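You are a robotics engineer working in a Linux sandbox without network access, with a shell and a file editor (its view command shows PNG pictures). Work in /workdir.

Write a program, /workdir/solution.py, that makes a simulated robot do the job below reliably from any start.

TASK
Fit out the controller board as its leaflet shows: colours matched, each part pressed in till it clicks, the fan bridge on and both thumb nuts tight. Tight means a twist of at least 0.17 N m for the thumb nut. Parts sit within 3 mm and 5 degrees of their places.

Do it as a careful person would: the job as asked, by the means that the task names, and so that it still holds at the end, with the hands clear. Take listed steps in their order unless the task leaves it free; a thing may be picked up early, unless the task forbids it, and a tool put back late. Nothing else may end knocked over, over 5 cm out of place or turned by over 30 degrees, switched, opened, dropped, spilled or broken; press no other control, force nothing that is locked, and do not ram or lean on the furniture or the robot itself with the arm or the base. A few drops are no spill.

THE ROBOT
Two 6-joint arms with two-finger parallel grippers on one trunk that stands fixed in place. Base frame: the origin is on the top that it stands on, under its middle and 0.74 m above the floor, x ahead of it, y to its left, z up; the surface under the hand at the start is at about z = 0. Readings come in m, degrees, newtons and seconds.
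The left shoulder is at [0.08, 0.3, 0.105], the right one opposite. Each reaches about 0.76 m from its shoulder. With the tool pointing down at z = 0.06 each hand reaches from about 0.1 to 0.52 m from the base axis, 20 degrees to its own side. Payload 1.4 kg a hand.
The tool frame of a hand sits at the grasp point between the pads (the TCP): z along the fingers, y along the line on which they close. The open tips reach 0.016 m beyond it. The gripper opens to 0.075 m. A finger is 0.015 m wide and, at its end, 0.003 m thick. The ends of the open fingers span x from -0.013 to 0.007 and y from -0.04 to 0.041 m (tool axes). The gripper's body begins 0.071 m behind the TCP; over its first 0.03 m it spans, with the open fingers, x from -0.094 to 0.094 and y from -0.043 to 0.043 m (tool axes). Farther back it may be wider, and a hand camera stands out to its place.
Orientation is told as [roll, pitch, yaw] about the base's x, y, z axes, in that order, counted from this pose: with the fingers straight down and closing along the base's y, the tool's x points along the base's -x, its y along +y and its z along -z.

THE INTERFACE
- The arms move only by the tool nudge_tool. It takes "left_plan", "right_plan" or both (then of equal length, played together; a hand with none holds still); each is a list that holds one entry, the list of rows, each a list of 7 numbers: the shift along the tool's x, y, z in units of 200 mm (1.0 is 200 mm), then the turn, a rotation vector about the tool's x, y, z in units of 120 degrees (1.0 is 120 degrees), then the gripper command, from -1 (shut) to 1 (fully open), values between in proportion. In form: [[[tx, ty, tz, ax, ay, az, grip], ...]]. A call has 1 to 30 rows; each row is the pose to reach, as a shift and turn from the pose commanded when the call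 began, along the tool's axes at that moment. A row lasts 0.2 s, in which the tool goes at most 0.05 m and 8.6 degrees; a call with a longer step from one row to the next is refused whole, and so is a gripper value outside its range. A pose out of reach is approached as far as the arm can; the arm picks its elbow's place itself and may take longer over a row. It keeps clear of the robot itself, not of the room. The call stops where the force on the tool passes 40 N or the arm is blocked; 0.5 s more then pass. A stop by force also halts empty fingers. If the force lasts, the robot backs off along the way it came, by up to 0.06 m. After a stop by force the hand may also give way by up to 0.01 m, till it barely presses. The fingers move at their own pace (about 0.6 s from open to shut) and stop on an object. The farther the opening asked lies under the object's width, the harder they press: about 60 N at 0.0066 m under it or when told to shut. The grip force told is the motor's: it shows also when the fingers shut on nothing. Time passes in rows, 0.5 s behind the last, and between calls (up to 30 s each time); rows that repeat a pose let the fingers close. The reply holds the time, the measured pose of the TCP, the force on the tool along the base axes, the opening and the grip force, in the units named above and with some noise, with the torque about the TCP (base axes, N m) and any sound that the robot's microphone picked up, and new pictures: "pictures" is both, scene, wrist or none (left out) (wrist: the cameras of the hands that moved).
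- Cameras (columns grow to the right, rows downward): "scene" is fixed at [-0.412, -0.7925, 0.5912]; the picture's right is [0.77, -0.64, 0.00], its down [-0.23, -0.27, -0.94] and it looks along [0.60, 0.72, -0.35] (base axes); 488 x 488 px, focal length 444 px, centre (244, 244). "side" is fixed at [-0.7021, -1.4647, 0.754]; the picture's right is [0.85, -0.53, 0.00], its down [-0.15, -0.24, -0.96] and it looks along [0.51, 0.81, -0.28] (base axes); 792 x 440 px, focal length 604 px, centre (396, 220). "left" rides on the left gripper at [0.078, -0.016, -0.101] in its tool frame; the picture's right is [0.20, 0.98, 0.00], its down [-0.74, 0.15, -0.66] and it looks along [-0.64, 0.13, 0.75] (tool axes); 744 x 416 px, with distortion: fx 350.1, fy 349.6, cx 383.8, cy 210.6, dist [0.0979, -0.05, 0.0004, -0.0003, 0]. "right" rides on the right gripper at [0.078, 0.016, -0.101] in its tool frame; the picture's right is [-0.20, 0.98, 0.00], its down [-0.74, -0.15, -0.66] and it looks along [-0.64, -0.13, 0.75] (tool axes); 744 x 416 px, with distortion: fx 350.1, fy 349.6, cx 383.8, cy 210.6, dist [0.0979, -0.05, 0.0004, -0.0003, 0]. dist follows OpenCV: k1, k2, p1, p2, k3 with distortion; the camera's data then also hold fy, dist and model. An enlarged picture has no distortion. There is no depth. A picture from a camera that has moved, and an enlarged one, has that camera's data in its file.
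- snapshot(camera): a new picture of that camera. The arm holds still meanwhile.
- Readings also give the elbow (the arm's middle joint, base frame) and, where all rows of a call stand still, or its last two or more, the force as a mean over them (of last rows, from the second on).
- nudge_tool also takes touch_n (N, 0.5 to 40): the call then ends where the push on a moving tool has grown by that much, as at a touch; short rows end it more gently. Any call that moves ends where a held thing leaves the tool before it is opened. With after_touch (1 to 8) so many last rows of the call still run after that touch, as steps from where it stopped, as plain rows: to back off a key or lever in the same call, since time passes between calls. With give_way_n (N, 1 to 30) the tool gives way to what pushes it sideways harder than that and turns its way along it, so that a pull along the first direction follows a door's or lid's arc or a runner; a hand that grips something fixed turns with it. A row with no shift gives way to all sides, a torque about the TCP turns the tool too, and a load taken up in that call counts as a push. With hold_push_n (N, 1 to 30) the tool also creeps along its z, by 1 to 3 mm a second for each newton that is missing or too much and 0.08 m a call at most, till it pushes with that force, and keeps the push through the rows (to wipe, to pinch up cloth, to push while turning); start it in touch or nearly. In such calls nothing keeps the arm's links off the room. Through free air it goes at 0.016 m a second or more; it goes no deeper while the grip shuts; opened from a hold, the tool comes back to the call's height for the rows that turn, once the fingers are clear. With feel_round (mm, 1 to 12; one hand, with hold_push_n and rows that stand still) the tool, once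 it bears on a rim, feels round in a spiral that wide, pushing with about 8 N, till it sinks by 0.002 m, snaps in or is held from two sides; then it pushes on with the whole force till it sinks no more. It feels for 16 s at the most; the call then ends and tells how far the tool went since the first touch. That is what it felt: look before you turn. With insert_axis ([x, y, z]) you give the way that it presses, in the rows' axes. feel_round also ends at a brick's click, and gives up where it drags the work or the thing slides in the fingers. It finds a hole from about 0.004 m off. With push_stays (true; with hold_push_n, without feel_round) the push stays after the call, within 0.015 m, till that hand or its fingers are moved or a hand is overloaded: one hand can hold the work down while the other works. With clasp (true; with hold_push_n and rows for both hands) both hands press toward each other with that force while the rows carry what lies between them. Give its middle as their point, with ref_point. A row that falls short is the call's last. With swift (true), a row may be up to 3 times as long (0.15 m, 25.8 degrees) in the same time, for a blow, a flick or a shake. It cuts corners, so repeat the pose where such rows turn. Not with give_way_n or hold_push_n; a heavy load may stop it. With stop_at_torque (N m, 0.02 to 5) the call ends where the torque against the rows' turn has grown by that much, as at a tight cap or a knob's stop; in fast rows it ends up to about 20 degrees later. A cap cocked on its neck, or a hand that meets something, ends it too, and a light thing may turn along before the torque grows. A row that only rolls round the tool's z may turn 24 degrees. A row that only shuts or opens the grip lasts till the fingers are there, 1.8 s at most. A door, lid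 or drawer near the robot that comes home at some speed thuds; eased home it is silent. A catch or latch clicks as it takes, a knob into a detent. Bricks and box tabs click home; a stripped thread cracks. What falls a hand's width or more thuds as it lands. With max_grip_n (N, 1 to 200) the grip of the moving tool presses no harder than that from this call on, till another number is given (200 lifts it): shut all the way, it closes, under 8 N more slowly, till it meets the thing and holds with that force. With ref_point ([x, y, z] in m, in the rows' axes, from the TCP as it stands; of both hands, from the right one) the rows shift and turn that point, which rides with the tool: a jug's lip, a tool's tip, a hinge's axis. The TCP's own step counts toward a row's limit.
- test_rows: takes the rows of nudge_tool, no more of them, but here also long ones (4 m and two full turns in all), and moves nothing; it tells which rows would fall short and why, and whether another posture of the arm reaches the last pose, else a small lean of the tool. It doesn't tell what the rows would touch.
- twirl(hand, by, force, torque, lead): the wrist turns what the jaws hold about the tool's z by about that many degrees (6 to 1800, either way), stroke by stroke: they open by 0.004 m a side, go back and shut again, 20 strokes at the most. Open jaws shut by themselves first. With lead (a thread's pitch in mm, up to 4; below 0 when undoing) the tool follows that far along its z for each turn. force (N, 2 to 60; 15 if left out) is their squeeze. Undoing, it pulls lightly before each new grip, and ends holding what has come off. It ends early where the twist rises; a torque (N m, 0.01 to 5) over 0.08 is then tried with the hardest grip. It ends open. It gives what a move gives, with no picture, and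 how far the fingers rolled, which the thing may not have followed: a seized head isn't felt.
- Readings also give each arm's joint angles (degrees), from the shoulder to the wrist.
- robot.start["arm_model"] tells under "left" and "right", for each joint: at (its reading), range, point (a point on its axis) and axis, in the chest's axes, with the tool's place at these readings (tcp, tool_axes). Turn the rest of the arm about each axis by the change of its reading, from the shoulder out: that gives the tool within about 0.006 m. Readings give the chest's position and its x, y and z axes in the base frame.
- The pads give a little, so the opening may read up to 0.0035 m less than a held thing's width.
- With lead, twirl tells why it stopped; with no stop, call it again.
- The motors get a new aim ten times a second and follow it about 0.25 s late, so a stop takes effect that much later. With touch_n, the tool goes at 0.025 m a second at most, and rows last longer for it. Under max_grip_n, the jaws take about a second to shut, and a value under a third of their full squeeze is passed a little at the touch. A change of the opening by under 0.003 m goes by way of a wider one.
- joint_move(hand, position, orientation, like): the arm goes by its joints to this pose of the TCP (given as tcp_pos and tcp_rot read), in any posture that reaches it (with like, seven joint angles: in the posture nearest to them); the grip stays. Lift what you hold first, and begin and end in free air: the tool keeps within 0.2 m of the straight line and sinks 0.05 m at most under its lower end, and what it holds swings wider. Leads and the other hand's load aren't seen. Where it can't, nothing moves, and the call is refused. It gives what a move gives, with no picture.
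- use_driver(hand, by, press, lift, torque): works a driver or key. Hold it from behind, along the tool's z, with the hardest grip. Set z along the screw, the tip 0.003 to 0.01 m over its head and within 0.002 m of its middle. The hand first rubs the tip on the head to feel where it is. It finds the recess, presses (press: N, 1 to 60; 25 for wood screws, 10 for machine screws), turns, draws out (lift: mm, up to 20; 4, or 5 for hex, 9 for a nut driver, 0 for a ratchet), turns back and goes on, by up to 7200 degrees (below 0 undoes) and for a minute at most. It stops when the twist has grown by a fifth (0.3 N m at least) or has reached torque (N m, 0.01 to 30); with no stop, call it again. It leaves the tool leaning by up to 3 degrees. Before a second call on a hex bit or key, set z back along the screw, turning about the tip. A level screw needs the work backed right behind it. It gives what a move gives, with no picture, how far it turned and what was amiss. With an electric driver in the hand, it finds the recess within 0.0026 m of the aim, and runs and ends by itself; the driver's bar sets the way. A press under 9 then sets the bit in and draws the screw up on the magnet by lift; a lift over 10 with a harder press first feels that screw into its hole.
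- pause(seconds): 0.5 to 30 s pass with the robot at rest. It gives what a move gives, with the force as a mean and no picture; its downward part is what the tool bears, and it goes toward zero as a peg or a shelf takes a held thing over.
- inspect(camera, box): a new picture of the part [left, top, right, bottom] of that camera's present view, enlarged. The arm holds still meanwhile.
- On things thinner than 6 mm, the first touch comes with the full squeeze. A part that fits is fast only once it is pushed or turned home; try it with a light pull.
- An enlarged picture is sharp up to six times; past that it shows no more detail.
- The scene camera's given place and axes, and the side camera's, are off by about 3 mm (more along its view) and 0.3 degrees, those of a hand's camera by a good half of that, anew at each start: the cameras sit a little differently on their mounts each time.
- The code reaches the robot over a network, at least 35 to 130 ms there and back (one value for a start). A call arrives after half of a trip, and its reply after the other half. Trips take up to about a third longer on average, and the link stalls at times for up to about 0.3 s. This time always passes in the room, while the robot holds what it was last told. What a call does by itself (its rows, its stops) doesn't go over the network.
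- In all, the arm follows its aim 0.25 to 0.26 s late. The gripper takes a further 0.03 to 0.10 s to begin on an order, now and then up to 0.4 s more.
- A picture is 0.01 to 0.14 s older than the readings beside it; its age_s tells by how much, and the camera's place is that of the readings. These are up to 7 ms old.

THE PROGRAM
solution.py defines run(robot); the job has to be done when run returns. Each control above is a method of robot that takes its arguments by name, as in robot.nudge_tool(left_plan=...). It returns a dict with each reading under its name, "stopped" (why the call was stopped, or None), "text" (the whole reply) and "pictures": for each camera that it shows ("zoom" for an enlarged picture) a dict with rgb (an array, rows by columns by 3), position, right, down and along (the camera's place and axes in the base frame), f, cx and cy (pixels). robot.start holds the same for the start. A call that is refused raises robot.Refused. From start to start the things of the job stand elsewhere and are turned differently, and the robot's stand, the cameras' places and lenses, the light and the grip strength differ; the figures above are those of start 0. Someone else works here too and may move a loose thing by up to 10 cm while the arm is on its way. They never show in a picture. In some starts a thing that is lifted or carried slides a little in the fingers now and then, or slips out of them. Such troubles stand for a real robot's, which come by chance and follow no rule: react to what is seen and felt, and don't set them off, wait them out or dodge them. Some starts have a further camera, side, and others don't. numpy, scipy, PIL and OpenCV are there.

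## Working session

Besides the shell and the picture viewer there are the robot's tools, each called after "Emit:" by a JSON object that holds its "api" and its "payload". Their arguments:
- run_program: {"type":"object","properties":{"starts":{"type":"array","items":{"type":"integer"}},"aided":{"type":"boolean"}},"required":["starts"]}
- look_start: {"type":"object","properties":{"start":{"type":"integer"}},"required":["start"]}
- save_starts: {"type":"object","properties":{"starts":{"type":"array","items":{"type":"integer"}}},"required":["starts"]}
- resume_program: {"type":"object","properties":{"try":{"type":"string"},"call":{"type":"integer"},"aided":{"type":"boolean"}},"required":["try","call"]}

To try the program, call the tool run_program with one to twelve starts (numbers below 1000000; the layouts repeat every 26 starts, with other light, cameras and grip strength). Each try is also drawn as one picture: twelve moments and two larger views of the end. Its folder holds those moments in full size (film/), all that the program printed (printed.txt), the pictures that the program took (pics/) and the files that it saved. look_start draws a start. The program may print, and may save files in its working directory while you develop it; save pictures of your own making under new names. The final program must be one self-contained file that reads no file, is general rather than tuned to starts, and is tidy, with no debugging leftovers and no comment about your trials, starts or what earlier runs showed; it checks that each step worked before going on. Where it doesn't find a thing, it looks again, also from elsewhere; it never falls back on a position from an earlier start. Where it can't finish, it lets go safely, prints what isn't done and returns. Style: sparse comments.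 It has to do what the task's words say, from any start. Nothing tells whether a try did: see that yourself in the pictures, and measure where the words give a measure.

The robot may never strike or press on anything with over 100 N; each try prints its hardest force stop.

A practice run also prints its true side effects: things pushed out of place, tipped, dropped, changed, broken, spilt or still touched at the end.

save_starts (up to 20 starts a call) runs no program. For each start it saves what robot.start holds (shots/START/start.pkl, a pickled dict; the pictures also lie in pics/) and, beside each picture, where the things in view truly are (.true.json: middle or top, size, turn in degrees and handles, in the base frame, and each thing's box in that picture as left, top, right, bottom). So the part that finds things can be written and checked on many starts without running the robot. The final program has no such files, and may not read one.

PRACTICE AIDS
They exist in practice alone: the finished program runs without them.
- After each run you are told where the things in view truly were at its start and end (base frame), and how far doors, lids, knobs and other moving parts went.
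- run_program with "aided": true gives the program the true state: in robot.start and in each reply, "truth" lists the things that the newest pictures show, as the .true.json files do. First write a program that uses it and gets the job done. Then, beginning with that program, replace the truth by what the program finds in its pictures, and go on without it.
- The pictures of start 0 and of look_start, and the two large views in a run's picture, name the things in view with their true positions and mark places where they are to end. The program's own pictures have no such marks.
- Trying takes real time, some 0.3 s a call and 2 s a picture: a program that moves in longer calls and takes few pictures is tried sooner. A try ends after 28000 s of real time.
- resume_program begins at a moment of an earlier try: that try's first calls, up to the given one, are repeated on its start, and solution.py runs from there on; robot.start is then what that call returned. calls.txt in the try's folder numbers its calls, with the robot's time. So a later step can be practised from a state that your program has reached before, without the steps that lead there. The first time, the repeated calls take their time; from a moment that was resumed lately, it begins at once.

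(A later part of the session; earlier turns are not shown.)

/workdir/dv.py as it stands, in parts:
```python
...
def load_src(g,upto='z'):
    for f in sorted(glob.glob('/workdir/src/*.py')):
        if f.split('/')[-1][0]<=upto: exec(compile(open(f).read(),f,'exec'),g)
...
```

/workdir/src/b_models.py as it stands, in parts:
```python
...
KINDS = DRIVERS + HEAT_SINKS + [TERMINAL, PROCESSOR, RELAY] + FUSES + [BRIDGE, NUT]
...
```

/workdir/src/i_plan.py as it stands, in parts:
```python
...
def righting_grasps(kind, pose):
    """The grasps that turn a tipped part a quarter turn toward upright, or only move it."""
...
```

```bash
cd /workdir && cat src/c_track.py src/f_find.py
```

```text
# ---------------------------------------------------------------- pictures and edge tracking

TONE_AXES = np.array([[0.707, -0.707, 0], [0.408, 0.408, -0.816], [0.2, 0.2, 0.2]], np.float32).T


def tone(rgb):
    """Two log-chroma values and a weakened log-brightness."""
    return np.log(np.asarray(rgb, np.float32) + 12) @ TONE_AXES


TONES, STREAKS, SPREADS = np.split(np.float32(list(PALETTE.values())), [3, 5], axis=1)
STREAK_LENGTHS = np.linalg.norm(STREAKS, axis=1)
WOOD_RGB = np.array([190, 160, 115])


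def camera_frame(picture):
    axes = np.array([picture["right"], picture["down"], picture["along"]]).T
    return frame(nearest_rotation(axes), picture["position"])


class View:
    """A colour-balanced picture with its lens and its camera's pose in the room."""

    def __init__(self, picture, pose, gains, gripper=()):
        self.image = picture["rgb"].astype(np.float32) * np.float32(gains)
        self.size = np.array(self.image.shape[1::-1])
        self.focal = np.array([picture["f"], picture.get("fy", picture["f"])])
        self.centre = np.array([picture["cx"], picture["cy"]]) - 0.5
        self.lens = np.array(picture.get("dist", np.zeros(5)), float)
        self.pose = pose
        self.open = ~self.covered(gripper, 4)

    def covered(self, bodies, stride):
        """Where the bodies show, a little generously, at every so many pixels."""
        counts = self.size[::-1] // stride + 1
        pixels = np.indices(counts).reshape(2, -1).T[:, ::-1] * float(stride)
        hits = np.isfinite(cast(bodies, self.pose[:3, 3], self.rays(pixels))[0])
        return ndimage.binary_dilation(hits.reshape(counts), iterations=2)

    def _bend(self, flat):
        k1, k2, p1, p2, _ = self.lens
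        x, y = flat[..., 0], flat[..., 1]
        r2 = np.minimum(x * x + y * y, 2.0)
        radial = flat * (k1 * r2 + k2 * r2 * r2)[..., None]
        return radial + np.stack([2 * p1 * x * y + p2 * (r2 + 2 * x * x), p1 * (r2 + 2 * y * y) + 2 * p2 * x * y], -1)

    def project(self, points):
        local = apply(inv(self.pose), points)
        flat = local[..., :2] / np.maximum(local[..., 2:], 1e-3)
        return (flat + self._bend(flat)) * self.focal + self.centre

    def rays(self, pixels):
        bent = flat = (pixels - self.centre) / self.focal
        for _ in range(4 if self.lens.any() else 0):
            flat = bent - self._bend(flat)
        return unit(np.concatenate([flat, np.ones_like(flat[..., :1])], -1)) @ self.pose[:3, :3].T

    def inside(self, pixels, margin=3):
        return ((pixels > margin) & (pixels < self.size - 1 - margin)).all(-1)

    def sees(self, pixels):
        cells = np.clip(pixels / 4 + 0.5, 0, self.size // 4).astype(int)
        return self.inside(pixels) & self.open[cells[..., 1], cells[..., 0]]

    def sample(self, pixels):
        return cv2.remap(self.image, np.float32(pixels), None, cv2.INTER_LINEAR, borderMode=cv2.BORDER_REPLICATE)

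    def pixel_size(self, point):
        return np.linalg.norm(point - self.pose[:3, 3]) / self.focal[0]


def strangeness(tones, colours):
    """The squared distance of the tones from the palette's colours, in units of their spread."""
    x, y, light = np.moveaxis(tones - TONES[colours], -1, 0)
    cosine, sine = np.moveaxis(STREAKS[colours], -1, 0) / STREAK_LENGTHS[colours]
    return (((x * cosine + y * sine) / STREAK_LENGTHS[colours]) ** 2
            + ((x * sine - y * cosine) / SPREADS[colours, 0]) ** 2 + (light / SPREADS[colours, 1]) ** 2)


def likeness(tones, colours):
    return (1 + strangeness(tones, colours) / 20) ** -2


class Outline:
    """The edges of a body that a view should show, with the colours on their two sides."""

    def __init__(self, view, shape, pose, others):
        self.view = view
        rows, turn, eye = shape.trace, pose[:3, :3], view.pose[:3, 3]
        sight = unit(rows[:, :3] - apply(inv(pose), eye))
        n1, n2 = rows[:, 6:9], rows[:, 9:12]
        front1, front2 = (n1 * sight).sum(1) < 0, (n2 * sight).sum(1) < 0
        rim = front1 != front2
        keep = rim | (front1 & ((n1 * n2).sum(1) < 0.8))
        keep &= view.inside(view.project(apply(pose, rows[:, :3])))
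        keep &= np.abs((rows[:, 3:6] * sight).sum(1)) < 0.97
        rows, sight, n1, n2, rim = rows[keep], sight[keep], n1[keep], n2[keep], rim[keep]
        outward = unit(cross(rows[:, 3:6], sight))
        outward *= np.sign((outward * (n1 + n2)).sum(1) + 1e-9)[:, None]
        sharp = apply(pose, rows[:, :3])
        pixels = view.project(sharp)
        tangent = unit(view.project(sharp + rows[:, 3:6] @ turn.T * 1e-4) - pixels)
        normals = np.c_[tangent[:, 1], -tangent[:, 0]]
        normals *= np.sign(((view.project(sharp + outward @ turn.T * 1e-4) - pixels) * normals).sum(1))[:, None]
        aside = np.clip(0.5 * MM / view.pixel_size(apply(pose, shape.centre)), 1.2, 3.0)
        rays = view.rays(np.vstack([pixels, pixels - aside * normals, pixels + aside * normals]))
        reach, colour, face, _ = (np.split(a, 3) for a in cast([(shape, pose)] + others, eye, rays))
        depth = np.linalg.norm(sharp - eye, axis=1)
        stepped_back = np.minimum(reach[2], 9) > depth + 3 * MM
        shaded = ((face[1] * face[2]).sum(1) < 0.8) | stepped_back
        keep = (reach[0] > depth - 0.4 * MM) & (np.abs(reach[1] - depth) < 4 * MM) & (reach[2] > depth - 4 * MM)
        keep &= (colour[1] != colour[2]) | shaded
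        rounded = rows[:, :3] + rows[:, 12:13] * (np.where(rim[:, None], outward, unit(n1 + n2)) - n1 - n2)
        self.points, self.normals = rounded[keep], normals[keep]
        self.inner, self.outer = colour[1][keep], colour[2][keep]

    def search(self, pose, span):
        """Looks across each edge for its place; gives the pixels found and their weights."""
        view, count = self.view, len(self.points)
        if not count:
            return np.zeros((0, 2)), np.zeros(0)
        world = apply(pose, self.points)
        span = max(span / view.pixel_size(world.mean(0)), 2.0)
        stride = max(span / 12, 0.75)
        half = int(np.ceil(span / stride))
        offsets = np.arange(-half - 3, half + 4) * stride
        pixels = view.project(world)
        colours = view.sample(pixels[:, None] + offsets[:, None] * self.normals[:, None])
        tones = tone(colours)
        change = (tones[:, 1:-5] + tones[:, 2:-4] - tones[:, 4:-2] - tones[:, 5:-1]) / 2
        expected = TONES[self.inner] - TONES[self.outer]
        same = (self.inner == self.outer)[:, None]
        contrast = np.where(same, np.abs(change[..., 2]), (change * unit(expected)[:, None]).sum(2))
        contrast = np.clip(contrast / np.where(same, 0.35, 0.1 + 0.5 * np.linalg.norm(expected, axis=1)[:, None]), 0, 1.5)
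        match = ((0.1 + 0.9 * likeness(tones[:, :-6], self.inner[:, None]))
                 * (0.4 + 0.6 * likeness(tones[:, 6:], self.outer[:, None])))
        score = contrast * match
        best = (score * np.exp(-0.7 * (offsets[3:-3] / span) ** 2)).argmax(1)
        rows = np.arange(count)[:, None]
        window = colours[rows, best[:, None] + np.arange(7)]
        slope = (np.diff(window, axis=1) * unit(window[:, 5] - window[:, 1])[:, None]).sum(2)
        slope = np.maximum(slope - 0.3 * slope.max(1, keepdims=True), 0) ** 2 + 1e-9
        found = offsets[best + 3] + stride * (slope @ (np.arange(6) - 2.5)) / slope.sum(1)
        weights = np.minimum(score[rows[:, 0], best], 1.0) * view.inside(pixels)
        return pixels + found[:, None] * self.normals, np.where(weights > 0.08, weights, 0)

    def errors(self, pose, pixels):
        """The distances to the pixels found, in metres, and how a step of the pose changes them."""
        view = self.view
        world = apply(pose, self.points)
        local = apply(inv(view.pose), world)
        scale = local[:, 2] / view.focal[0]
        errors = ((pixels - view.project(world)) * self.normals).sum(1) * scale
        push = np.c_[self.normals, -(self.normals * local[:, :2]).sum(1) / local[:, 2]] @ view.pose[:3, :3].T
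        return errors, np.c_[push, cross(world - pose[:3, 3], push)], scale


class Fit:
    """A body's pose, drawn from a guess onto the edges in the views."""

    def __init__(self, views, shape, guess, doubt, others=(), spans=(4, 2, 1, 0.6), axes=np.eye(3)):
        self.pose, self.quality, self.count = guess, 0.0, 0
        axes = np.kron(np.eye(2), axes)
        prior = axes @ np.diag(1 / np.square(doubt)) @ axes.T
        self.information = np.zeros((6, 6))
        traced_at = None
        for span in np.array(spans) * MM:
            if traced_at is None or np.abs(step_between(traced_at, self.pose) * [1, 1, 1, .03, .03, .03]).max() > MM:
                outlines = [Outline(view, shape, self.pose, list(others)) for view in views]
                outlines, traced_at = [o for o in outlines if len(o.points)], self.pose
            if not outlines:
                return
            found = [o.search(self.pose, span) for o in outlines]
            strength = np.concatenate([weights for _, weights in found])
            for softness in (0.6, 0.3, 0.2):
                errors, slopes, scale = map(np.concatenate, zip(*(
                    o.errors(self.pose, pixels) for o, (pixels, _) in zip(outlines, found))))
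                noise = 0.1 * MM + 0.5 * scale
                agreement = 1 / (1 + (errors / np.maximum(softness * span, noise)) ** 2) ** 2
                weights = strength * agreement / (3 * np.maximum(0.1 * span, noise)) ** 2
                self.information = slopes.T @ (slopes * weights[:, None])
                pull = slopes.T @ (weights * errors) - prior @ step_between(guess, self.pose)
                self.pose = stepped(self.pose, np.linalg.solve(self.information + prior, pull))
            marked = np.concatenate([o.inner != o.outer for o in outlines])
            close = (strength > 0.15) & (np.abs(errors) < 0.25 * MM + scale)
            self.count = int(close.sum())
            self.quality = (close * np.where(marked, 1, 0.2)).sum() / (np.where(marked, 1, 0.2).sum() + 3)
            self.outlines, self.found = outlines, found


# ---------------------------------------------------------------- recognising things

WOOD = COLOUR["wood"]
AROUND = len(PALETTE)
CROSS = cv2.getStructuringElement(cv2.MORPH_CROSS, (3, 3))
RESTING = (0.004, 0.004, 0.0007, 0.005, 0.005, 0.15)
LEANING = (0.004, 0.004, 0.003, 0.15, 0.15, 0.15)
Match = namedtuple("Match", "kind pose middle evidence merit")


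def level_grid(corner, cell, counts):
    steps = np.stack(np.meshgrid(*map(np.arange, counts), indexing="ij"), -1) * cell
    return corner + np.pad(steps, ((0, 0), (0, 0), (0, 1)))


def suitability(rgb):
    """How well each colour of the palette suits the pixels, beside the best one."""
    odds = (1 + strangeness(tone(rgb)[..., None, :], np.arange(len(PALETTE))) / 8) ** -5
    odds /= STREAK_LENGTHS * SPREADS[:, 0]
    return np.minimum(odds / (odds[..., :COLOUR["steel"]].max(-1, keepdims=True) + 0.01), 1)


def colour_shares(view, points):
    pixels = view.project(points)
    seen = view.sees(pixels)
    shares = np.zeros(seen.shape + (len(PALETTE),), np.float32)
    shares[seen] = suitability(view.sample(pixels)[seen])
    return shares, seen


def best_views(views, point, radius, count):
    """The views that show most of the disc round the point, the nearer and steeper first."""
    ring = point + radius * np.array([[x, y, 0] for x in (-1, 0, 1) for y in (-1, 0, 1)])
    shown = np.array([view.sees(view.project(ring)).mean() for view in views])
    nearness = np.array([1 / view.pixel_size(point) for view in views])
    return [views[i] for i in np.argsort(-shown ** 3 * nearness)[:count] if shown[i] > 0.4]


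class Patch:
    """A level square of the room as several views show it, for trying poses of a kind on."""

    def __init__(self, views, middle, kind, play, cell):
        self.kind, self.cell, self.middle = kind, cell, middle
        self.slide = int(play / cell) + 1
        self.half = int(kind.shape.radius * 1.3 / cell) + 6
        span = self.half + self.slide
        grid = level_grid(middle - np.array([span, span, 0]) * cell, cell, [2 * span + 1] * 2)
        self.eyes = [view.pose[:3, 3] for view in views]
        layers = []
        for view in views:
            shares, seen = colour_shares(view, grid)
            wood, own = shares[..., [WOOD]], shares[..., [kind.colour]]
            inside = 1.4 * shares + 0.3 * own * (1 - shares) - 0.5 * wood - 0.4
            layers.append(np.dstack([inside, 0.3 * wood - own]) * seen[..., None])
        window = (2 * self.slide + 1,) * 2
        self.windows = np.lib.stride_tricks.sliding_window_view(np.float32(layers), window, axis=(1, 2))

    def paint(self, pose, eye):
        """The colours that the kind would show and a margin round it; wood stands for no matter."""
        shape = self.kind.shape
        world = apply(pose, shape.corners)
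        flat = eye + (world - eye) * ((self.middle[2] - eye[2]) / (world[:, 2:] - eye[2]))
        places = np.int32((((flat - self.middle) / self.cell)[:, 1::-1] + self.half) * 16)
        outlines = np.split(places, np.cumsum([len(piece.corners) for piece in shape.pieces])[:-1])
        labels = np.full((2 * self.half + 1,) * 2, AROUND, np.uint8)
        for index in shape.back_to_front(apply(inv(pose), eye)):
            cv2.fillConvexPoly(labels, cv2.convexHull(outlines[index]), int(shape.colours[index]), shift=4)
        covered = np.uint8(labels < AROUND)
        labels[(cv2.dilate(covered, np.ones((7, 7))) == 0) | (cv2.erode(covered, CROSS) < covered)] = WOOD
        return labels

    def match(self, pose):
        """Slides the pose to where the evidence is greatest."""
        labels = np.array([self.paint(pose, eye) for eye in self.eyes])
        painted = labels[labels > 0]
        evidence = self.windows[(*np.nonzero(labels), painted)]
        sums = evidence.sum(0)
        best = np.unravel_index(sums.argmax(), sums.shape)
        evidence = evidence[(slice(None), *best)]
        merit = sum(part.sum() / (np.count_nonzero(part) + 0.1 * len(part) + 1)
                    for part in (evidence[painted == AROUND], evidence[painted != AROUND]))
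        moved = shifted(pose, np.r_[np.subtract(best, self.slide) * self.cell, 0])
        return Match(self.kind, moved, apply(moved, self.kind.shape.centre), sums.max(), merit)

    def matches(self, rests):
        """The matches of these resting poses in all turns, the best first."""
        shape, found = self.kind.shape, []
        step = np.clip(5 * self.cell / shape.radius, 2 * DEG, 15 * DEG)
        for rest in rests:
            for yaw in np.arange(0, 2 * np.pi / (self.kind.symmetry if upright(rest) else 1) - 1e-3, step):
                pose = frame(rot(Z * yaw)) @ rest
                found.append(self.match(shifted(pose, (self.middle - apply(pose, shape.centre)) * [1, 1, 0])))
        return sorted(found, key=lambda match: -match.evidence)


def balance(shots):
    """The channel gains that give the table's wood its usual colour."""
    grid = level_grid(np.array([0.05, -0.45, 0]), 0.005, (90, 180))
    colours = []
    for shot in shots:
        view = shot.view()
        pixels = view.project(grid)
        colours.append(view.sample(pixels)[view.sees(pixels)] / shot.arm.gains)
    colours = np.vstack(colours)
    wood = np.median(colours, axis=0)
    for _ in range(3):
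        distances = np.linalg.norm((tone(colours) - tone(wood))[:, :2], axis=1)
        wood = np.median(colours[distances < np.percentile(distances, 50)], axis=0)
    return WOOD_RGB / wood


def merged_shares(views, corner, cell, counts):
    """The colours on a level plane, averaged over the views."""
    grid = level_grid(corner, cell, counts)
    total, weight = 0, 1e-3
    for view in views:
        shares, seen = colour_shares(view, grid)
        total, weight = total + shares, weight + seen
    return total / weight[..., None], grid


def peaks(response, spacing, least, count):
    cells = np.argwhere((response == ndimage.maximum_filter(response, spacing)) & (response > least))
    return cells[np.argsort(-response[tuple(cells.T)])[:count]]


def fit_board(shot, guess, play, others=()):
    view = shot.view()
    if play:
        patch = Patch([view], guess[:3, 3], BOARD, play, 0.002)
        guess = max((patch.match(guess @ frame(rot(Z * turn * DEG))) for turn in np.arange(-6, 7, 2)),
                    key=lambda match: match.evidence).pose
    return Fit([view], BOARD.shape, guess, [0.01] * 3 + [0.06] * 3, shot.gripper() + list(others),
               spans=(6, 5, 4, 3, 2, 1.5, 1))


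def locate_board(shots):
    """The board's pose as the uncalibrated shots place it, or None."""
    views = [shot.view() for shot in shots]
    shares, grid = merged_shares(views, np.array([0.0, -0.7, PCB_TOP * MM]), 0.005, (130, 280))
    greens = ndimage.gaussian_filter(shares[..., [COLOUR["pcb"], COLOUR["green"]]].sum(2), 9)
    fits = []
    for cell in peaks(greens, 21, 0.15, 3):
        middle = grid[tuple(cell)]
        for view in best_views(views, middle, 0.08, 2):
            patch = Patch([view], middle, BOARD, 0.05, 0.004)
            guess = patch.matches([frame(place=Z * PCB_TOP * MM)])[0].pose
            fits.append(fit_board(shots[views.index(view)], guess, 0.01))
    fits = [fit for fit in fits if fit.quality > 0.3]
    return max(fits, key=lambda fit: fit.count).pose if fits else None


def spots(shares, grid, kind):
    """Where a small blob of the kind's colour stands out."""
    cell = grid[1, 0, 0] - grid[0, 0, 0]
    share = shares[..., kind.colour]
    size = np.clip(0.3 * kind.shape.radius, 0.005, 0.012) / cell
    response = ndimage.gaussian_filter(share, size) - ndimage.gaussian_filter(share, 3 * size)
    return [grid[tuple(peak)] for peak in peaks(response, int(2.5 * size), 0.1, 60 if kind is NUT else 20)]


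def ribbing(views, pose):
    """How strongly a heat sink's top is ribbed across its x."""
    steps = np.arange(-6, 6.1, 0.25)
    top = apply(pose, np.stack([*np.meshgrid(steps, steps, indexing="ij"), np.full((49, 49), 17)], -1) * MM)
    profiles = [tone(view.sample(view.project(top)))[..., 2].mean(1) for view in views]
    return sum(np.std(profile - ndimage.gaussian_filter1d(profile, 5)) for profile in profiles)


def recognise(views, kind, spot, rests, others=()):
    """The kind's best match near the spot, its merit judged by colours and edges; None if nothing suits."""
    radius = kind.shape.radius
    views = best_views(views, spot, radius * 0.7, 3)
    if not views:
        return None
    middle = np.r_[spot[:2], kind.shape.centre[2] * 1.3]
    cell = max(0.9 * views[0].pixel_size(middle), radius / 36)
    patch = Patch(views, middle, kind, max(0.006, radius * 0.5), cell)

    def refined(pose, doubt=RESTING):
        fit = Fit(views, kind.shape, pose, doubt, others, spans=np.array([3, 2, 1, 0.7]) * max(cell / MM, 1) ** 0.5)
        match = patch.match(fit.pose)
        merit = (match.merit + fit.quality) / 2 * (1 if upright(pose) else 0.85) * (0.8 if kind is NUT else 1)
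        return match._replace(pose=fit.pose, middle=apply(fit.pose, kind.shape.centre), merit=merit)

    rivals = [patch.matches([rest])[0] for rest in rests]
    most = max(match.evidence for match in rivals)
    rivals = [refined(match.pose) for match in rivals if match.merit > 0.25 and match.evidence > 0.7 * most]
    if not rivals:
        return None
    best = max(rivals, key=lambda match: match.merit * match.evidence)
    turned = [best.pose @ frame(rot(Z * k * np.pi / 2)) for k in range(4 // min(kind.symmetry, 4))]
    if upright(best.pose):
        pose = max(turned, key=lambda pose: ribbing(views, pose) if kind in HEAT_SINKS else patch.match(pose).evidence)
        best = best if pose is turned[0] else refined(pose)
    leaning = refined(best.pose, LEANING)
    return leaning if leaning.merit > best.merit + 0.06 else best
```

```bash
cd /workdir && cat src/g_calib.py src/h_map.py; cat dev.py build.py off.py; cat opt.py | head -30
```

```text
# ---------------------------------------------------------------- calibration on the board

POSE_UNITS = np.array([MM] * 3 + [DEG] * 3)
SHARED_DOUBT = np.array([100 * MM, 100 * MM, 20 * DEG, 5 * MM, DEG, DEG])
ARM_DOUBT = np.r_[np.array([3, 1, 1, 3, 1.5, 3]) * DEG, [MM] * 3]


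def measure_mount(shot):
    """How far the camera sits from its given place, told by the open fingers in its picture."""
    halves = [piece.placed(frame(place=Y * side * WIDE_OPEN / 2)) for side in FINGERS for piece in FINGERS[side].pieces]
    tool = shot.tool()
    fit = Fit([shot.view()], Shape(halves), tool, [0.003] * 3 + [0.002] * 3, spans=(4, 3, 2, 1, 0.7))
    return -apply(inv(tool), fit.pose[:3, 3]) if fit.quality > 0.2 else np.zeros(3)


class Calibration:
    """Finds the arms' joint offsets and the board's pose from sightings of the board."""

    def __init__(self, arms, board):
        self.arms, self.sightings = arms, {}
        self.first = self.board = frame(rot(Z * yaw_of(board)), [*board[:2, 3], PCB_TOP * MM])
        self.doubt = np.r_[SHARED_DOUBT, ARM_DOUBT, ARM_DOUBT]
        self.values = np.zeros(len(self.doubt))

    def add(self, shot, fit):
        if fit.quality > 0.52 and fit.count > 150:
            lever = np.eye(6)
            lever[:3, 3:] = cross(np.eye(3), fit.pose[:3, 3] - shot.tool()[:3, 3]).T
            spread = (np.linalg.inv(fit.information + np.eye(6))
                      + lever @ np.diag(([0.8] * 3 + [0.2] * 3) * POSE_UNITS) ** 2 @ lever.T)
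            self.sightings[shot] = inv(shot.camera()) @ fit.pose, np.linalg.inv(np.linalg.cholesky(spread))

    def count(self, arm):
        return sum(shot.arm is arm for shot in self.sightings)

    def _adopt(self, values):
        shared, *own = np.split(values * self.doubt, [6, 15])
        self.board = stepped(self.first, np.r_[shared[:2], 0, 0, 0, shared[2]])
        for arm, row in zip(self.arms, own):
            arm.stand = frame(rot(np.r_[shared[4:], 0]), Z * shared[3]) @ arm.foot
            arm.offsets, arm.hand = row[:6], frame(place=row[6:])

    def _misfit(self, values):
        self._adopt(values)
        errors = np.array([weights @ step_between(self.board, shot.camera() @ seen)
                           for shot, (seen, weights) in self.sightings.items()])
        return np.r_[(errors / (1 + (errors ** 2).sum(1, keepdims=True) / 40) ** 0.25).ravel(), values]

    def solve(self):
        if self.sightings:
            self.values = least_squares(self._misfit, self.values, max_nfev=15).x
            self._adopt(self.values)

    def take(self, shots, play):
        for shot in shots:
            view = shot.view()
            if view.sees(view.project(apply(self.board, BOARD.shape.centres))).mean() > 0.3:
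                self.add(shot, fit_board(shot, self.board, 0 if shot in self.sightings else play))
        self.solve()


# ---------------------------------------------------------------- what stands on the table

CELL = 0.002
MAP_CORNER = np.array([-0.2, -0.86, 0.0])
MAP = level_grid(MAP_CORNER, CELL, (480, 860))


def map_cells(points):
    cells = np.clip(((points - MAP_CORNER)[..., :2] / CELL + 0.5).astype(int), 0, np.subtract(MAP.shape[:2], 1))
    return cells[..., 0], cells[..., 1]


def widened(heights, cells):
    return cv2.dilate(heights, cv2.getStructuringElement(cv2.MORPH_ELLIPSE, (2 * cells + 1,) * 2))


def clutter_heights(views, known):
    """How high the things that aren't known can be, carved out by the sight lines that end on bare wood."""
    bare = [(suitability(view.image[::2, ::2])[..., WOOD] > 0.6)[:view.size[1] // 2, :view.size[0] // 2]
            | view.covered(known, 2)[:view.size[1] // 2, :view.size[0] // 2] for view in views]
    heights = np.zeros(MAP.shape[:2], np.float32)
    solid = np.ones(heights.shape, bool)
    for level in np.arange(0.002, 0.1, 0.004):
        points = MAP[solid] + Z * level
        seen, free = np.zeros((2, len(points)))
        for view, mask in zip(views, bare):
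            pixels = view.project(points)
            shown = view.sees(pixels)
            columns, rows = (pixels[shown] / 2 + 0.5).astype(int).T
            seen += shown
            free[shown] += mask[rows, columns]
        solid[solid] = (free <= 0.3 * seen) & ((seen > 0) | (level < 0.03))
        heights[solid] = level + 0.002
    return cv2.morphologyEx(heights, cv2.MORPH_OPEN, CROSS)


def body_heights(bodies):
    heights = np.zeros(MAP.shape[:2], np.float32)
    for shape, pose in bodies:
        corners = apply(pose, shape.corners)
        area = tuple(slice(low, high + 1) for low, high in zip(map_cells(corners.min(0)), map_cells(corners.max(0))))
        above = corners.mean(0) + 30 * Z
        rays = unit(MAP[area] - above)
        tops = above[2] + cast([(shape, pose)], above, rays.reshape(-1, 3))[0].reshape(rays.shape[:2]) * rays[..., 2]
        heights[area] = np.maximum(heights[area], tops)
    return heights


def survey_parts(views, wanted, known, refuted=()):
    """The best matches for the wanted kinds, apart from each other, known bodies and places refuted twice."""
    shares, grid = merged_shares(views, MAP_CORNER + Z * 0.012, CELL, MAP.shape[:2])
    reach = np.hypot(MAP[..., 0] - 0.06, np.abs(MAP[..., 1]) - 0.3)
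    shares[(body_heights(known) > 0) | (reach > 0.66) | (MAP[..., 0] < 0.02)] = 0
    places = [(kind, spot) for kind in KINDS if kind in wanted for spot in spots(shares, grid, kind)]
    left, chosen = list(wanted), []
    for least, rests in ((0.58, 1), (0.35, None)):
        matches = [recognise(views, kind, spot, kind.rests[:rests]) for kind, spot in places
                   if kind in left and apart(spot, chosen)]
        for match in sorted(filter(None, matches), key=lambda match: -match.merit):
            doubts = sum(kind is match.kind and not apart(place, [match]) for kind, place in refuted)
            if match.merit > least and match.kind in left and apart(match.middle, chosen) and doubts < 2:
                chosen.append(match)
                left.remove(match.kind)
    return chosen


def apart(spot, matches):
    return all(np.linalg.norm((spot - match.middle)[:2]) > min(0.015, 1.2 * match.kind.shape.radius) for match in matches)
import sys,pickle,time,os
sys.path.insert(0,'/workdir')
from dv import draw
from devlib import Recorder
LOG=None; ROBOT=[None]; NP=[0]; T0=time.time()
def dev(*a):
    global LOG
    if LOG is None: LOG=open('log.txt','w')
    np.set_printoptions(precision=1,suppress=True,linewidth=200)
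    r=ROBOT[0]; print(f'[{r.n} {r.t:.0f}s {time.time()-T0:.0f}]' if r else '',*[np.round(x,4) if isinstance(x,float) else x for x in a],file=LOG,flush=True)
def dev_show(view,fits,tag):
    NP[0]+=1; cv2.imwrite(f'fit{NP[0]:03d}_{tag}.jpg',draw(view,fits,1.3)); return NP[0]
def dev_calibration(job):
    C=job.calibration
    e=np.array([step_between(C.board,sh.camera()@r)/POSE_UNITS for sh,(r,w) in C.sightings.items()])
    dev('calib',[C.count(a) for a in job.arms],'rms',np.sqrt((e**2).mean(0)).round(2).tolist(),'stand',(C.values*C.doubt)[3:6]/[MM,DEG,DEG],[a.offsets/DEG for a in job.arms],[a.hand[:3,3]/MM for a in job.arms],[a.mount_error/MM for a in job.arms],C.board[:2,3].round(4).tolist(),round(yaw_of(C.board)/DEG,1))
def dev_examine(shot,part,match,others):
    v=shot.view()
    if not match: return dev('examine',dev_show(v,[],'ex'),part.kind.name,None)
    F=Fit([v],part.kind.shape,match.pose,[1e-5]*6,others,spans=(.7,))
    P=min(match.pose@part.kind.turns,key=lambda pose:np.linalg.norm(step_between(part.pose,pose)[3:]))
    dev('examine',dev_show(v,[F],'ex'),part.kind.name,round(float(match.merit),2),round(F.quality,2),step_between(part.pose,P)/POSE_UNITS)
def dev_sight(job,view,tool,held,fit,host):
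    dev('sight',dev_show(view,[fit,host],'si'),round(fit.quality,2),fit.count,round(host.quality,2),host.count,'inhand',step_between(held,inv(tool)@fit.pose)/POSE_UNITS,'host',step_between(job.board,host.pose)/POSE_UNITS)
def dev_seated(job,seat,turn):
    hold=job.hold; arm=hold.arm
    if seat.kind in (BRIDGE,NUT): return
    held=hold.pose; arm.play([arm.pushing(arm.joints,-2*Z)]*2)
    b=job.sight(); true=inv(arm.pose)@b@seat.pose@turn
    dev('SEATED',seat.kind.name,arm.side,round(hold.width*1e3),'true-held(tool)',step_between(held,true)/POSE_UNITS,'true-now',step_between(hold.pose,true)/POSE_UNITS)
def checkpoint(job,i):
    C=job.calibration; name=lambda a:a.side
    d=dict(i=i,n=ROBOT[0].n,clutter=np.float16(job.clutter),working=job.working and job.working.side,first=C.first,values=C.values,
        parts=[(p.kind.name,p.pose,p.merit,False) for p in job.parts],fitted=FITTED[:],
        arms=[dict(gains=a.gains,mount_error=a.mount_error,opening=a.opening,aim=a.aim,reply={k:v for k,v in a.reply.items() if k!='pictures'},shot=(dict(a.first_shot.picture),a.first_shot.mount)) for a in job.arms])
    for a in d['arms']: a['shot'][0]['rgb']=None
    pickle.dump(d,open(f'ck{i:02d}.pkl','wb')); dev('CHECKPOINT',i,'call',ROBOT[0].n)
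FITTED=[]
_mark=Job.mark_fitted
def _mark2(s,part,pose): FITTED.append((part.kind.name,pose)); _mark(s,part,pose)
Job.mark_fitted=_mark2
def restore(robot,f):
    d=pickle.load(open(f,'rb')); K={k.name:k for k in KINDS}; robot.n=d['n']
    pics={}
    for side,a in zip(('left','right'),d['arms']): pics[side]=dict(a['shot'][0],rgb=np.zeros((416,744,3),np.uint8))
    robot.start=dict(d['arms'][0]['reply'],pictures=pics); job=Job(robot)
    for arm,a in zip(job.arms,d['arms']):
        arm.read(a['reply']); arm.gains,arm.mount_error,arm.opening,arm.aim=a['gains'],a['mount_error'],a['opening'],a['aim']; arm.first_shot.mount=a['shot'][1]
        if d['working']==arm.side: job.working=arm
    job.calibration=C=Calibration(job.arms,d['first']); C.values=d['values']; C._adopt(C.values); job.clutter=np.float32(d['clutter'])
    job.parts=[Part(Match(K[n],P,None,0,m)) for n,P,m,f in d['parts'] if not f]; job.fitted=[K[n] for n,P in d['fitted']]
    FITTED[:]=d['fitted']
    job.assembly=Shape(BOARD.shape.pieces+[piece.placed(P) for n,P in FITTED for piece in K[n].shape.pieces],2.0)
    return job,d['i']
RESUME=None; ONLY=None
def run(robot):
    ROBOT[0]=robot=Recorder(robot); seats=SEATS
    if RESUME: job,i0=restore(robot,'/workdir/runs/'+RESUME)
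    else: job=Job(robot); job.prepare(); i0=0
    for i in (range(i0,len(seats)) if ONLY is None else ONLY):
        checkpoint(job,i)
        why=job.fill(seats[i]) if seats[i].needs in (None,*job.fitted) else 'needs'
        if why: print('Not done:',seats[i].kind.name,why); dev('NOT FITTED',why)
    checkpoint(job,(ONLY[-1] if ONLY else len(seats)-1)+1)
    job.park(); dev('END')
import glob,sys
args=sys.argv[1:]; final=args[:1]==['final']
s=''.join(open(f).read() for f in sorted(glob.glob('/workdir/src/*.py')))
if final: s=''.join(l for l in s.splitlines(True) if not l.rstrip().endswith('#dev'))
else: s+=''.join('\n\n'+open('/workdir/'+f).read() for f in args)
open('/workdir/solution.py','w').write(s); print(s.count('\n'),'lines')
"""offline loading of recorded surveys"""
from dv import *
from devlib import *
def survey(g,run):
    R=Replayer(run); arms={h:g['Arm'](R,h) for h in('left','right')}; shots=[]
    for rec in R.L:
        if rec[1] in('snapshot','inspect'):
            o=R._load(rec); a=arms[rec[2]['camera']]
            shots.append(g['Shot'](a,list(o['pictures'].values())[0]))
        elif 'left_tcp_rot' in rec[3]:
            for a in arms.values(): a.read(rec[3])
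    return list(arms.values()),shots
STARTS=(0,1,2,5,8,11,14,15,19,23)
def runname(s): return f'013_start{s}'
def calibrated(g,s):
    arms,shots=survey(g,runname(s)); B,A=pickle.load(open('/workdir/v/cal13.pkl','rb'))[s]
    for a,x in zip(arms,A): a.gains,a.mount_error,a.stand,a.offsets,a.hand=x
    return arms,shots,B
def run(robot):
    ROBOT[0]=robot=Recorder(robot)
    job,_=restore(robot,'/workdir/runs/018_start2/ck99.pkl'); held,place,width=pickle.load(open('/workdir/runs/018_start2/nut.pkl','rb')); arm=job.arms[1]
    def rep(tag,text=''):
        e=step_between(place,arm.pose@held)/POSE_UNITS
        dev(tag,e[:3],round(arm.joints[5]/DEG,1),'lag',round((arm.aim[5]-arm.joints[5])/DEG,1) if arm.aim is not None else None,arm.gap,arm.reply[arm.side+'_grip_force'],arm.reply[arm.side+'_ft_force'][2],arm.reply[arm.side+'_wrist_torque'][2],[l for l in text.split('\n') if l.startswith(('heard','stopped'))])
    axis=place.copy(); axis[:3,3]=(arm.pose@held)[:3,3]
    def at(a,z=0): return arm.joints_for(shifted(axis,Z*z)@frame(rot(-Z*a*DEG))@inv(held))
    a0=0
    for a in (0,15,40,110):
        rep(f'to {a}',arm.play([arm.pushing(at(b),-4*Z) for b in np.linspace(a0,a,int((a-a0)/8)+2)])); a0=a
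        rep('  pull',arm.play([arm.pushing(at(a),3*Z)+JOINT_PLAY*k for k in (1,-1,.5,0)]))
    z=-0.004
    for k in range(14):
        arm.opening=width+0.006
        arm.play([at(a0,z if k else 0)]*2+[at(a,z) for a in np.linspace(a0,-115,int((a0+115)/7.9)+2)]); rep('  back')
        arm.grip(0,max_grip_n=30)
        try: rep(f'turn{k}',arm.play([at(a,z) for a in np.linspace(-115,115,31)[1:]],stop_at_torque=0.2)); a0=115
        except Halted: rep(f'halt{k}',arm.reply['text']); break
    j=arm.joints; rep('anchor',arm.play([j]*2)); arm.zoom(place[:3,3],0.03); checkpoint(job,98)
    arm.grip(0,max_grip_n=200)
    for d in (1,2,3,4,6,8,11,14,18,24,30,40):
        t=arm.play([arm.joints_for(frame(place=axis[:3,3])@frame(rot(-Z*d*DEG))@frame(place=-axis[:3,3])@arm.pose_at(j))]*3); rep(f'twist {d}',t)
        if 'heard' in t: break
    arm.play([arm.joints]); arm.grip(width+0.008); arm.zoom(place[:3,3],0.03); job.release(arm,width)
```

```bash
cd /workdir && cp -r src old/src_0130 && cat dv.py devlib.py | head -120 && cat > t15.py <<'E'
from off import *
load_src(globals(),'j'); dev=print
for k in KINDS:
    if k.name.startswith(('blue','yellow','purple')): continue
    for r in k.rests[1:]:
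        G=righting_grasps(k,r)
        print(k.name,r[2,:3].round(2),len(G),[(g.key[1:4],g.flips,round(g.landing[2,2],2),round(float(g.cost),1), round(float((r@g.tool)[2,2]),2), round(float((g.landing@g.tool)[2,2]),2)) for g in G if g.key[2]==1][:7])
E
python t15.py
```

```text
import json,cv2,numpy as np,glob,pickle,time
np.set_printoptions(precision=2,suppress=True,linewidth=170)
def loadpic(f):
    d=json.load(open(f[:-4]+'.json')); d['rgb']=cv2.imread(f)[...,::-1].copy(); return d
def load_src(g,upto='z'):
    for f in sorted(glob.glob('/workdir/src/*.py')):
        if f.split('/')[-1][0]<=upto: exec(compile(open(f).read(),f,'exec'),g)
def draw(view,fits,sc=2,crop=None):
    im=np.clip(view.image,0,255).astype(np.uint8)[...,::-1]
    im=cv2.resize(im,None,fx=sc,fy=sc,interpolation=cv2.INTER_CUBIC); allp=[]
    for F in fits:
        for o,(px,w) in zip(getattr(F,'outlines',[]),getattr(F,'found',[])):
            if o.view is not view: continue
            P=view.project(o.points@F.pose[:3,:3].T+F.pose[:3,3]); e=np.abs(((px-P)*o.normals).sum(1)); allp.append(P)
            for p,ww,ee in zip(P,w,e):
                c=(255,255,0) if ww>0.15 and ee<1.3 else (255,0,255) if ww>0.15 else (0,0,0)
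                cv2.circle(im,tuple(int(a) for a in (p+0.5)*sc*8-4),8,c,-1,cv2.LINE_AA,3)
    if crop and allp:
        P=np.vstack(allp); c=((P.min(0)+P.max(0))/2*sc).astype(int); r=int((P.max(0)-P.min(0)).max()*sc*0.62)+8
        im=np.pad(im,((r,r),(r,r),(0,0)))[c[1]:c[1]+2*r,c[0]:c[0]+2*r]; im=cv2.resize(im,(crop,crop),interpolation=cv2.INTER_AREA)
    return im
"""dev helpers: record / replay of robot replies"""
import pickle,glob,os,cv2,numpy as np,time
class Recorder:
    def __init__(s,robot,n0=0):
        s._r=robot; s.start=robot.start; s.Refused=robot.Refused; s.f=open('replies.pkl','wb'); s.n=n0; s.t=0; s.real=0; s._dump('start',{},robot.start)
    def _dump(s,name,kw,o):
        o={k:v for k,v in dict(o).items()}
        o['pictures']={c:{k:v for k,v in p.items() if k!='rgb'} for c,p in (o.get('pictures') or {}).items()}
        pickle.dump((s.n,name,kw,o),s.f); s.f.flush()
    def __getattr__(s,name):
        def call(**kw):
            t=time.time(); s.n+=1; o=getattr(s._r,name)(**kw); s.real+=time.time()-t; s.t=o.get('t',s.t); s._dump(name,kw,o); return o
        return call
def records(run):
    d=sorted(glob.glob(f'/workdir/runs/{run}*'))[0]; f=open(d+'/replies.pkl','rb'); out=[]
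    while True:
        try: out.append(pickle.load(f))
        except EOFError: return d,out
class EndOfLog(BaseException): pass
class Replayer:
    class Refused(Exception): pass
    def __init__(s,run):
        s.d,s.L=records(run); s.i=0; s.n=0; s.t=0; s.real=0; s.files={}
        for c in('left','right','zoom'):
            F=sorted(glob.glob(f'{s.d}/pics/*_{c}.png'),key=lambda f:int(f.split('/')[-1].split('_')[0]))
            s.files.update(zip([(r[0],c) for r in s.L if c in r[3]['pictures']],F))
        s.start=s._load(s.L[0])
    def _load(s,rec):
        n,name,kw,o=rec; o=dict(o); o['pictures']={c:dict(p) for c,p in o['pictures'].items()}
        for c,p in o['pictures'].items():
            if c in('scene','side'): continue
            im=cv2.imread(s.files[n,c]); p['rgb']=im[...,::-1].copy()
        s.n=n; s.t=o.get('t',s.t); return o
    def __getattr__(s,name):
        def call(**kw):
            s.i+=1
            if s.i>=len(s.L) or s.L[s.i][1]!=name: raise EndOfLog(f'{s.i} {name}')
            return s._load(s.L[s.i])
        return call
red driver module [-0. -1.  0.] 0 []
red driver module [-1.  0.  0.] 0 []
red driver module [1. 0. 0.] 0 []
red driver module [0. 1. 0.] 0 []
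red driver module [0.   0.95 0.31] 0 []
red driver module [-0.  0. -1.] 0 []
red driver module [-0.   -0.95  0.31] 0 []
red heat sink [1. 0. 0.] 24 [((1, 1, 45), 0, np.float64(0.97), 0.9, -0.71, -0.87), ((1, 1, 50), 0, np.float64(0.97), 0.9, -0.77, -0.82), ((1, 1, 55), 0, np.float64(0.97), 0.9, -0.82, -0.77), ((1, 1, 60), 0, np.float64(0.97), 0.9, -0.87, -0.71), ((1, 1, 50), 1, np.float64(0.0), 0.9, -0.77, -0.77), ((1, 1, 60), 1, np.float64(0.0), 0.9, -0.87, -0.87), ((1, 1, 70), 1, np.float64(0.0), 0.8, -0.94, -0.94)]
red heat sink [-0.  0. -1.] 0 []
red heat sink [0. 1. 0.] 24 [((0, 1, -70), 0, np.float64(0.97), 1.0, -0.94, -0.57), ((0, 1, -65), 0, np.float64(0.97), 1.1, -0.91, -0.64), ((0, 1, -60), 0, np.float64(0.97), 1.1, -0.87, -0.71), ((0, 1, -55), 0, np.float64(0.97), 1.1, -0.82, -0.77), ((0, 1, -130), 1, np.float64(0.0), 0.9, -0.77, -0.77), ((0, 1, -120), 1, np.float64(0.0), 0.9, -0.87, -0.87), ((0, 1, -110), 1, np.float64(0.0), 0.8, -0.94, -0.94)]
terminal block [-0.01  0.02 -1.  ] 0 []
terminal block [-0. -1.  0.] 0 []
terminal block [1. 0. 0.] 0 []
terminal block [-1.  0.  0.] 0 []
terminal block [0.   1.   0.05] 0 []
processor module [-0. -1.  0.] 0 []
processor module [1.   0.   0.02] 0 []
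processor module [-0.   -0.93  0.37] 0 []
processor module [-1.  0.  0.] 0 []
processor module [0. 1. 0.] 0 []
processor module [0.   0.93 0.37] 0 []
processor module [-0.01  0.   -1.  ] 0 []
relay [ 0.    0.01 -1.  ] 0 []
relay [-0. -1.  0.] 0 []
relay [1. 0. 0.] 0 []
relay [0. 1. 0.] 0 []
relay [-1.  0.  0.] 0 []
red fuse [-1.  0.  0.] 0 []
red fuse [0. 1. 0.] 0 []
red fuse [-0.   -0.01 -1.  ] 0 []
thumb nut [-0.01  0.   -1.  ] 0 []
thumb nut [-0.92  0.38 -0.  ] 25 [((1, 1, -70), 0, np.float64(0.97), 1.2, -0.87, -0.57), ((1, 1, -65), 0, np.float64(0.97), 1.2, -0.84, -0.64), ((1, 1, -60), 0, np.float64(0.97), 1.2, -0.8, -0.71), ((1, 1, -55), 0, np.float64(0.97), 1.2, -0.76, -0.77), ((1, 1, -50), 0, np.float64(0.97), 2.4, -0.71, -0.82), ((1, 1, -130), 1, np.float64(0.0), 1.7, -0.71, -0.77), ((1, 1, -120), 1, np.float64(0.0), 1.7, -0.8, -0.87)]
```

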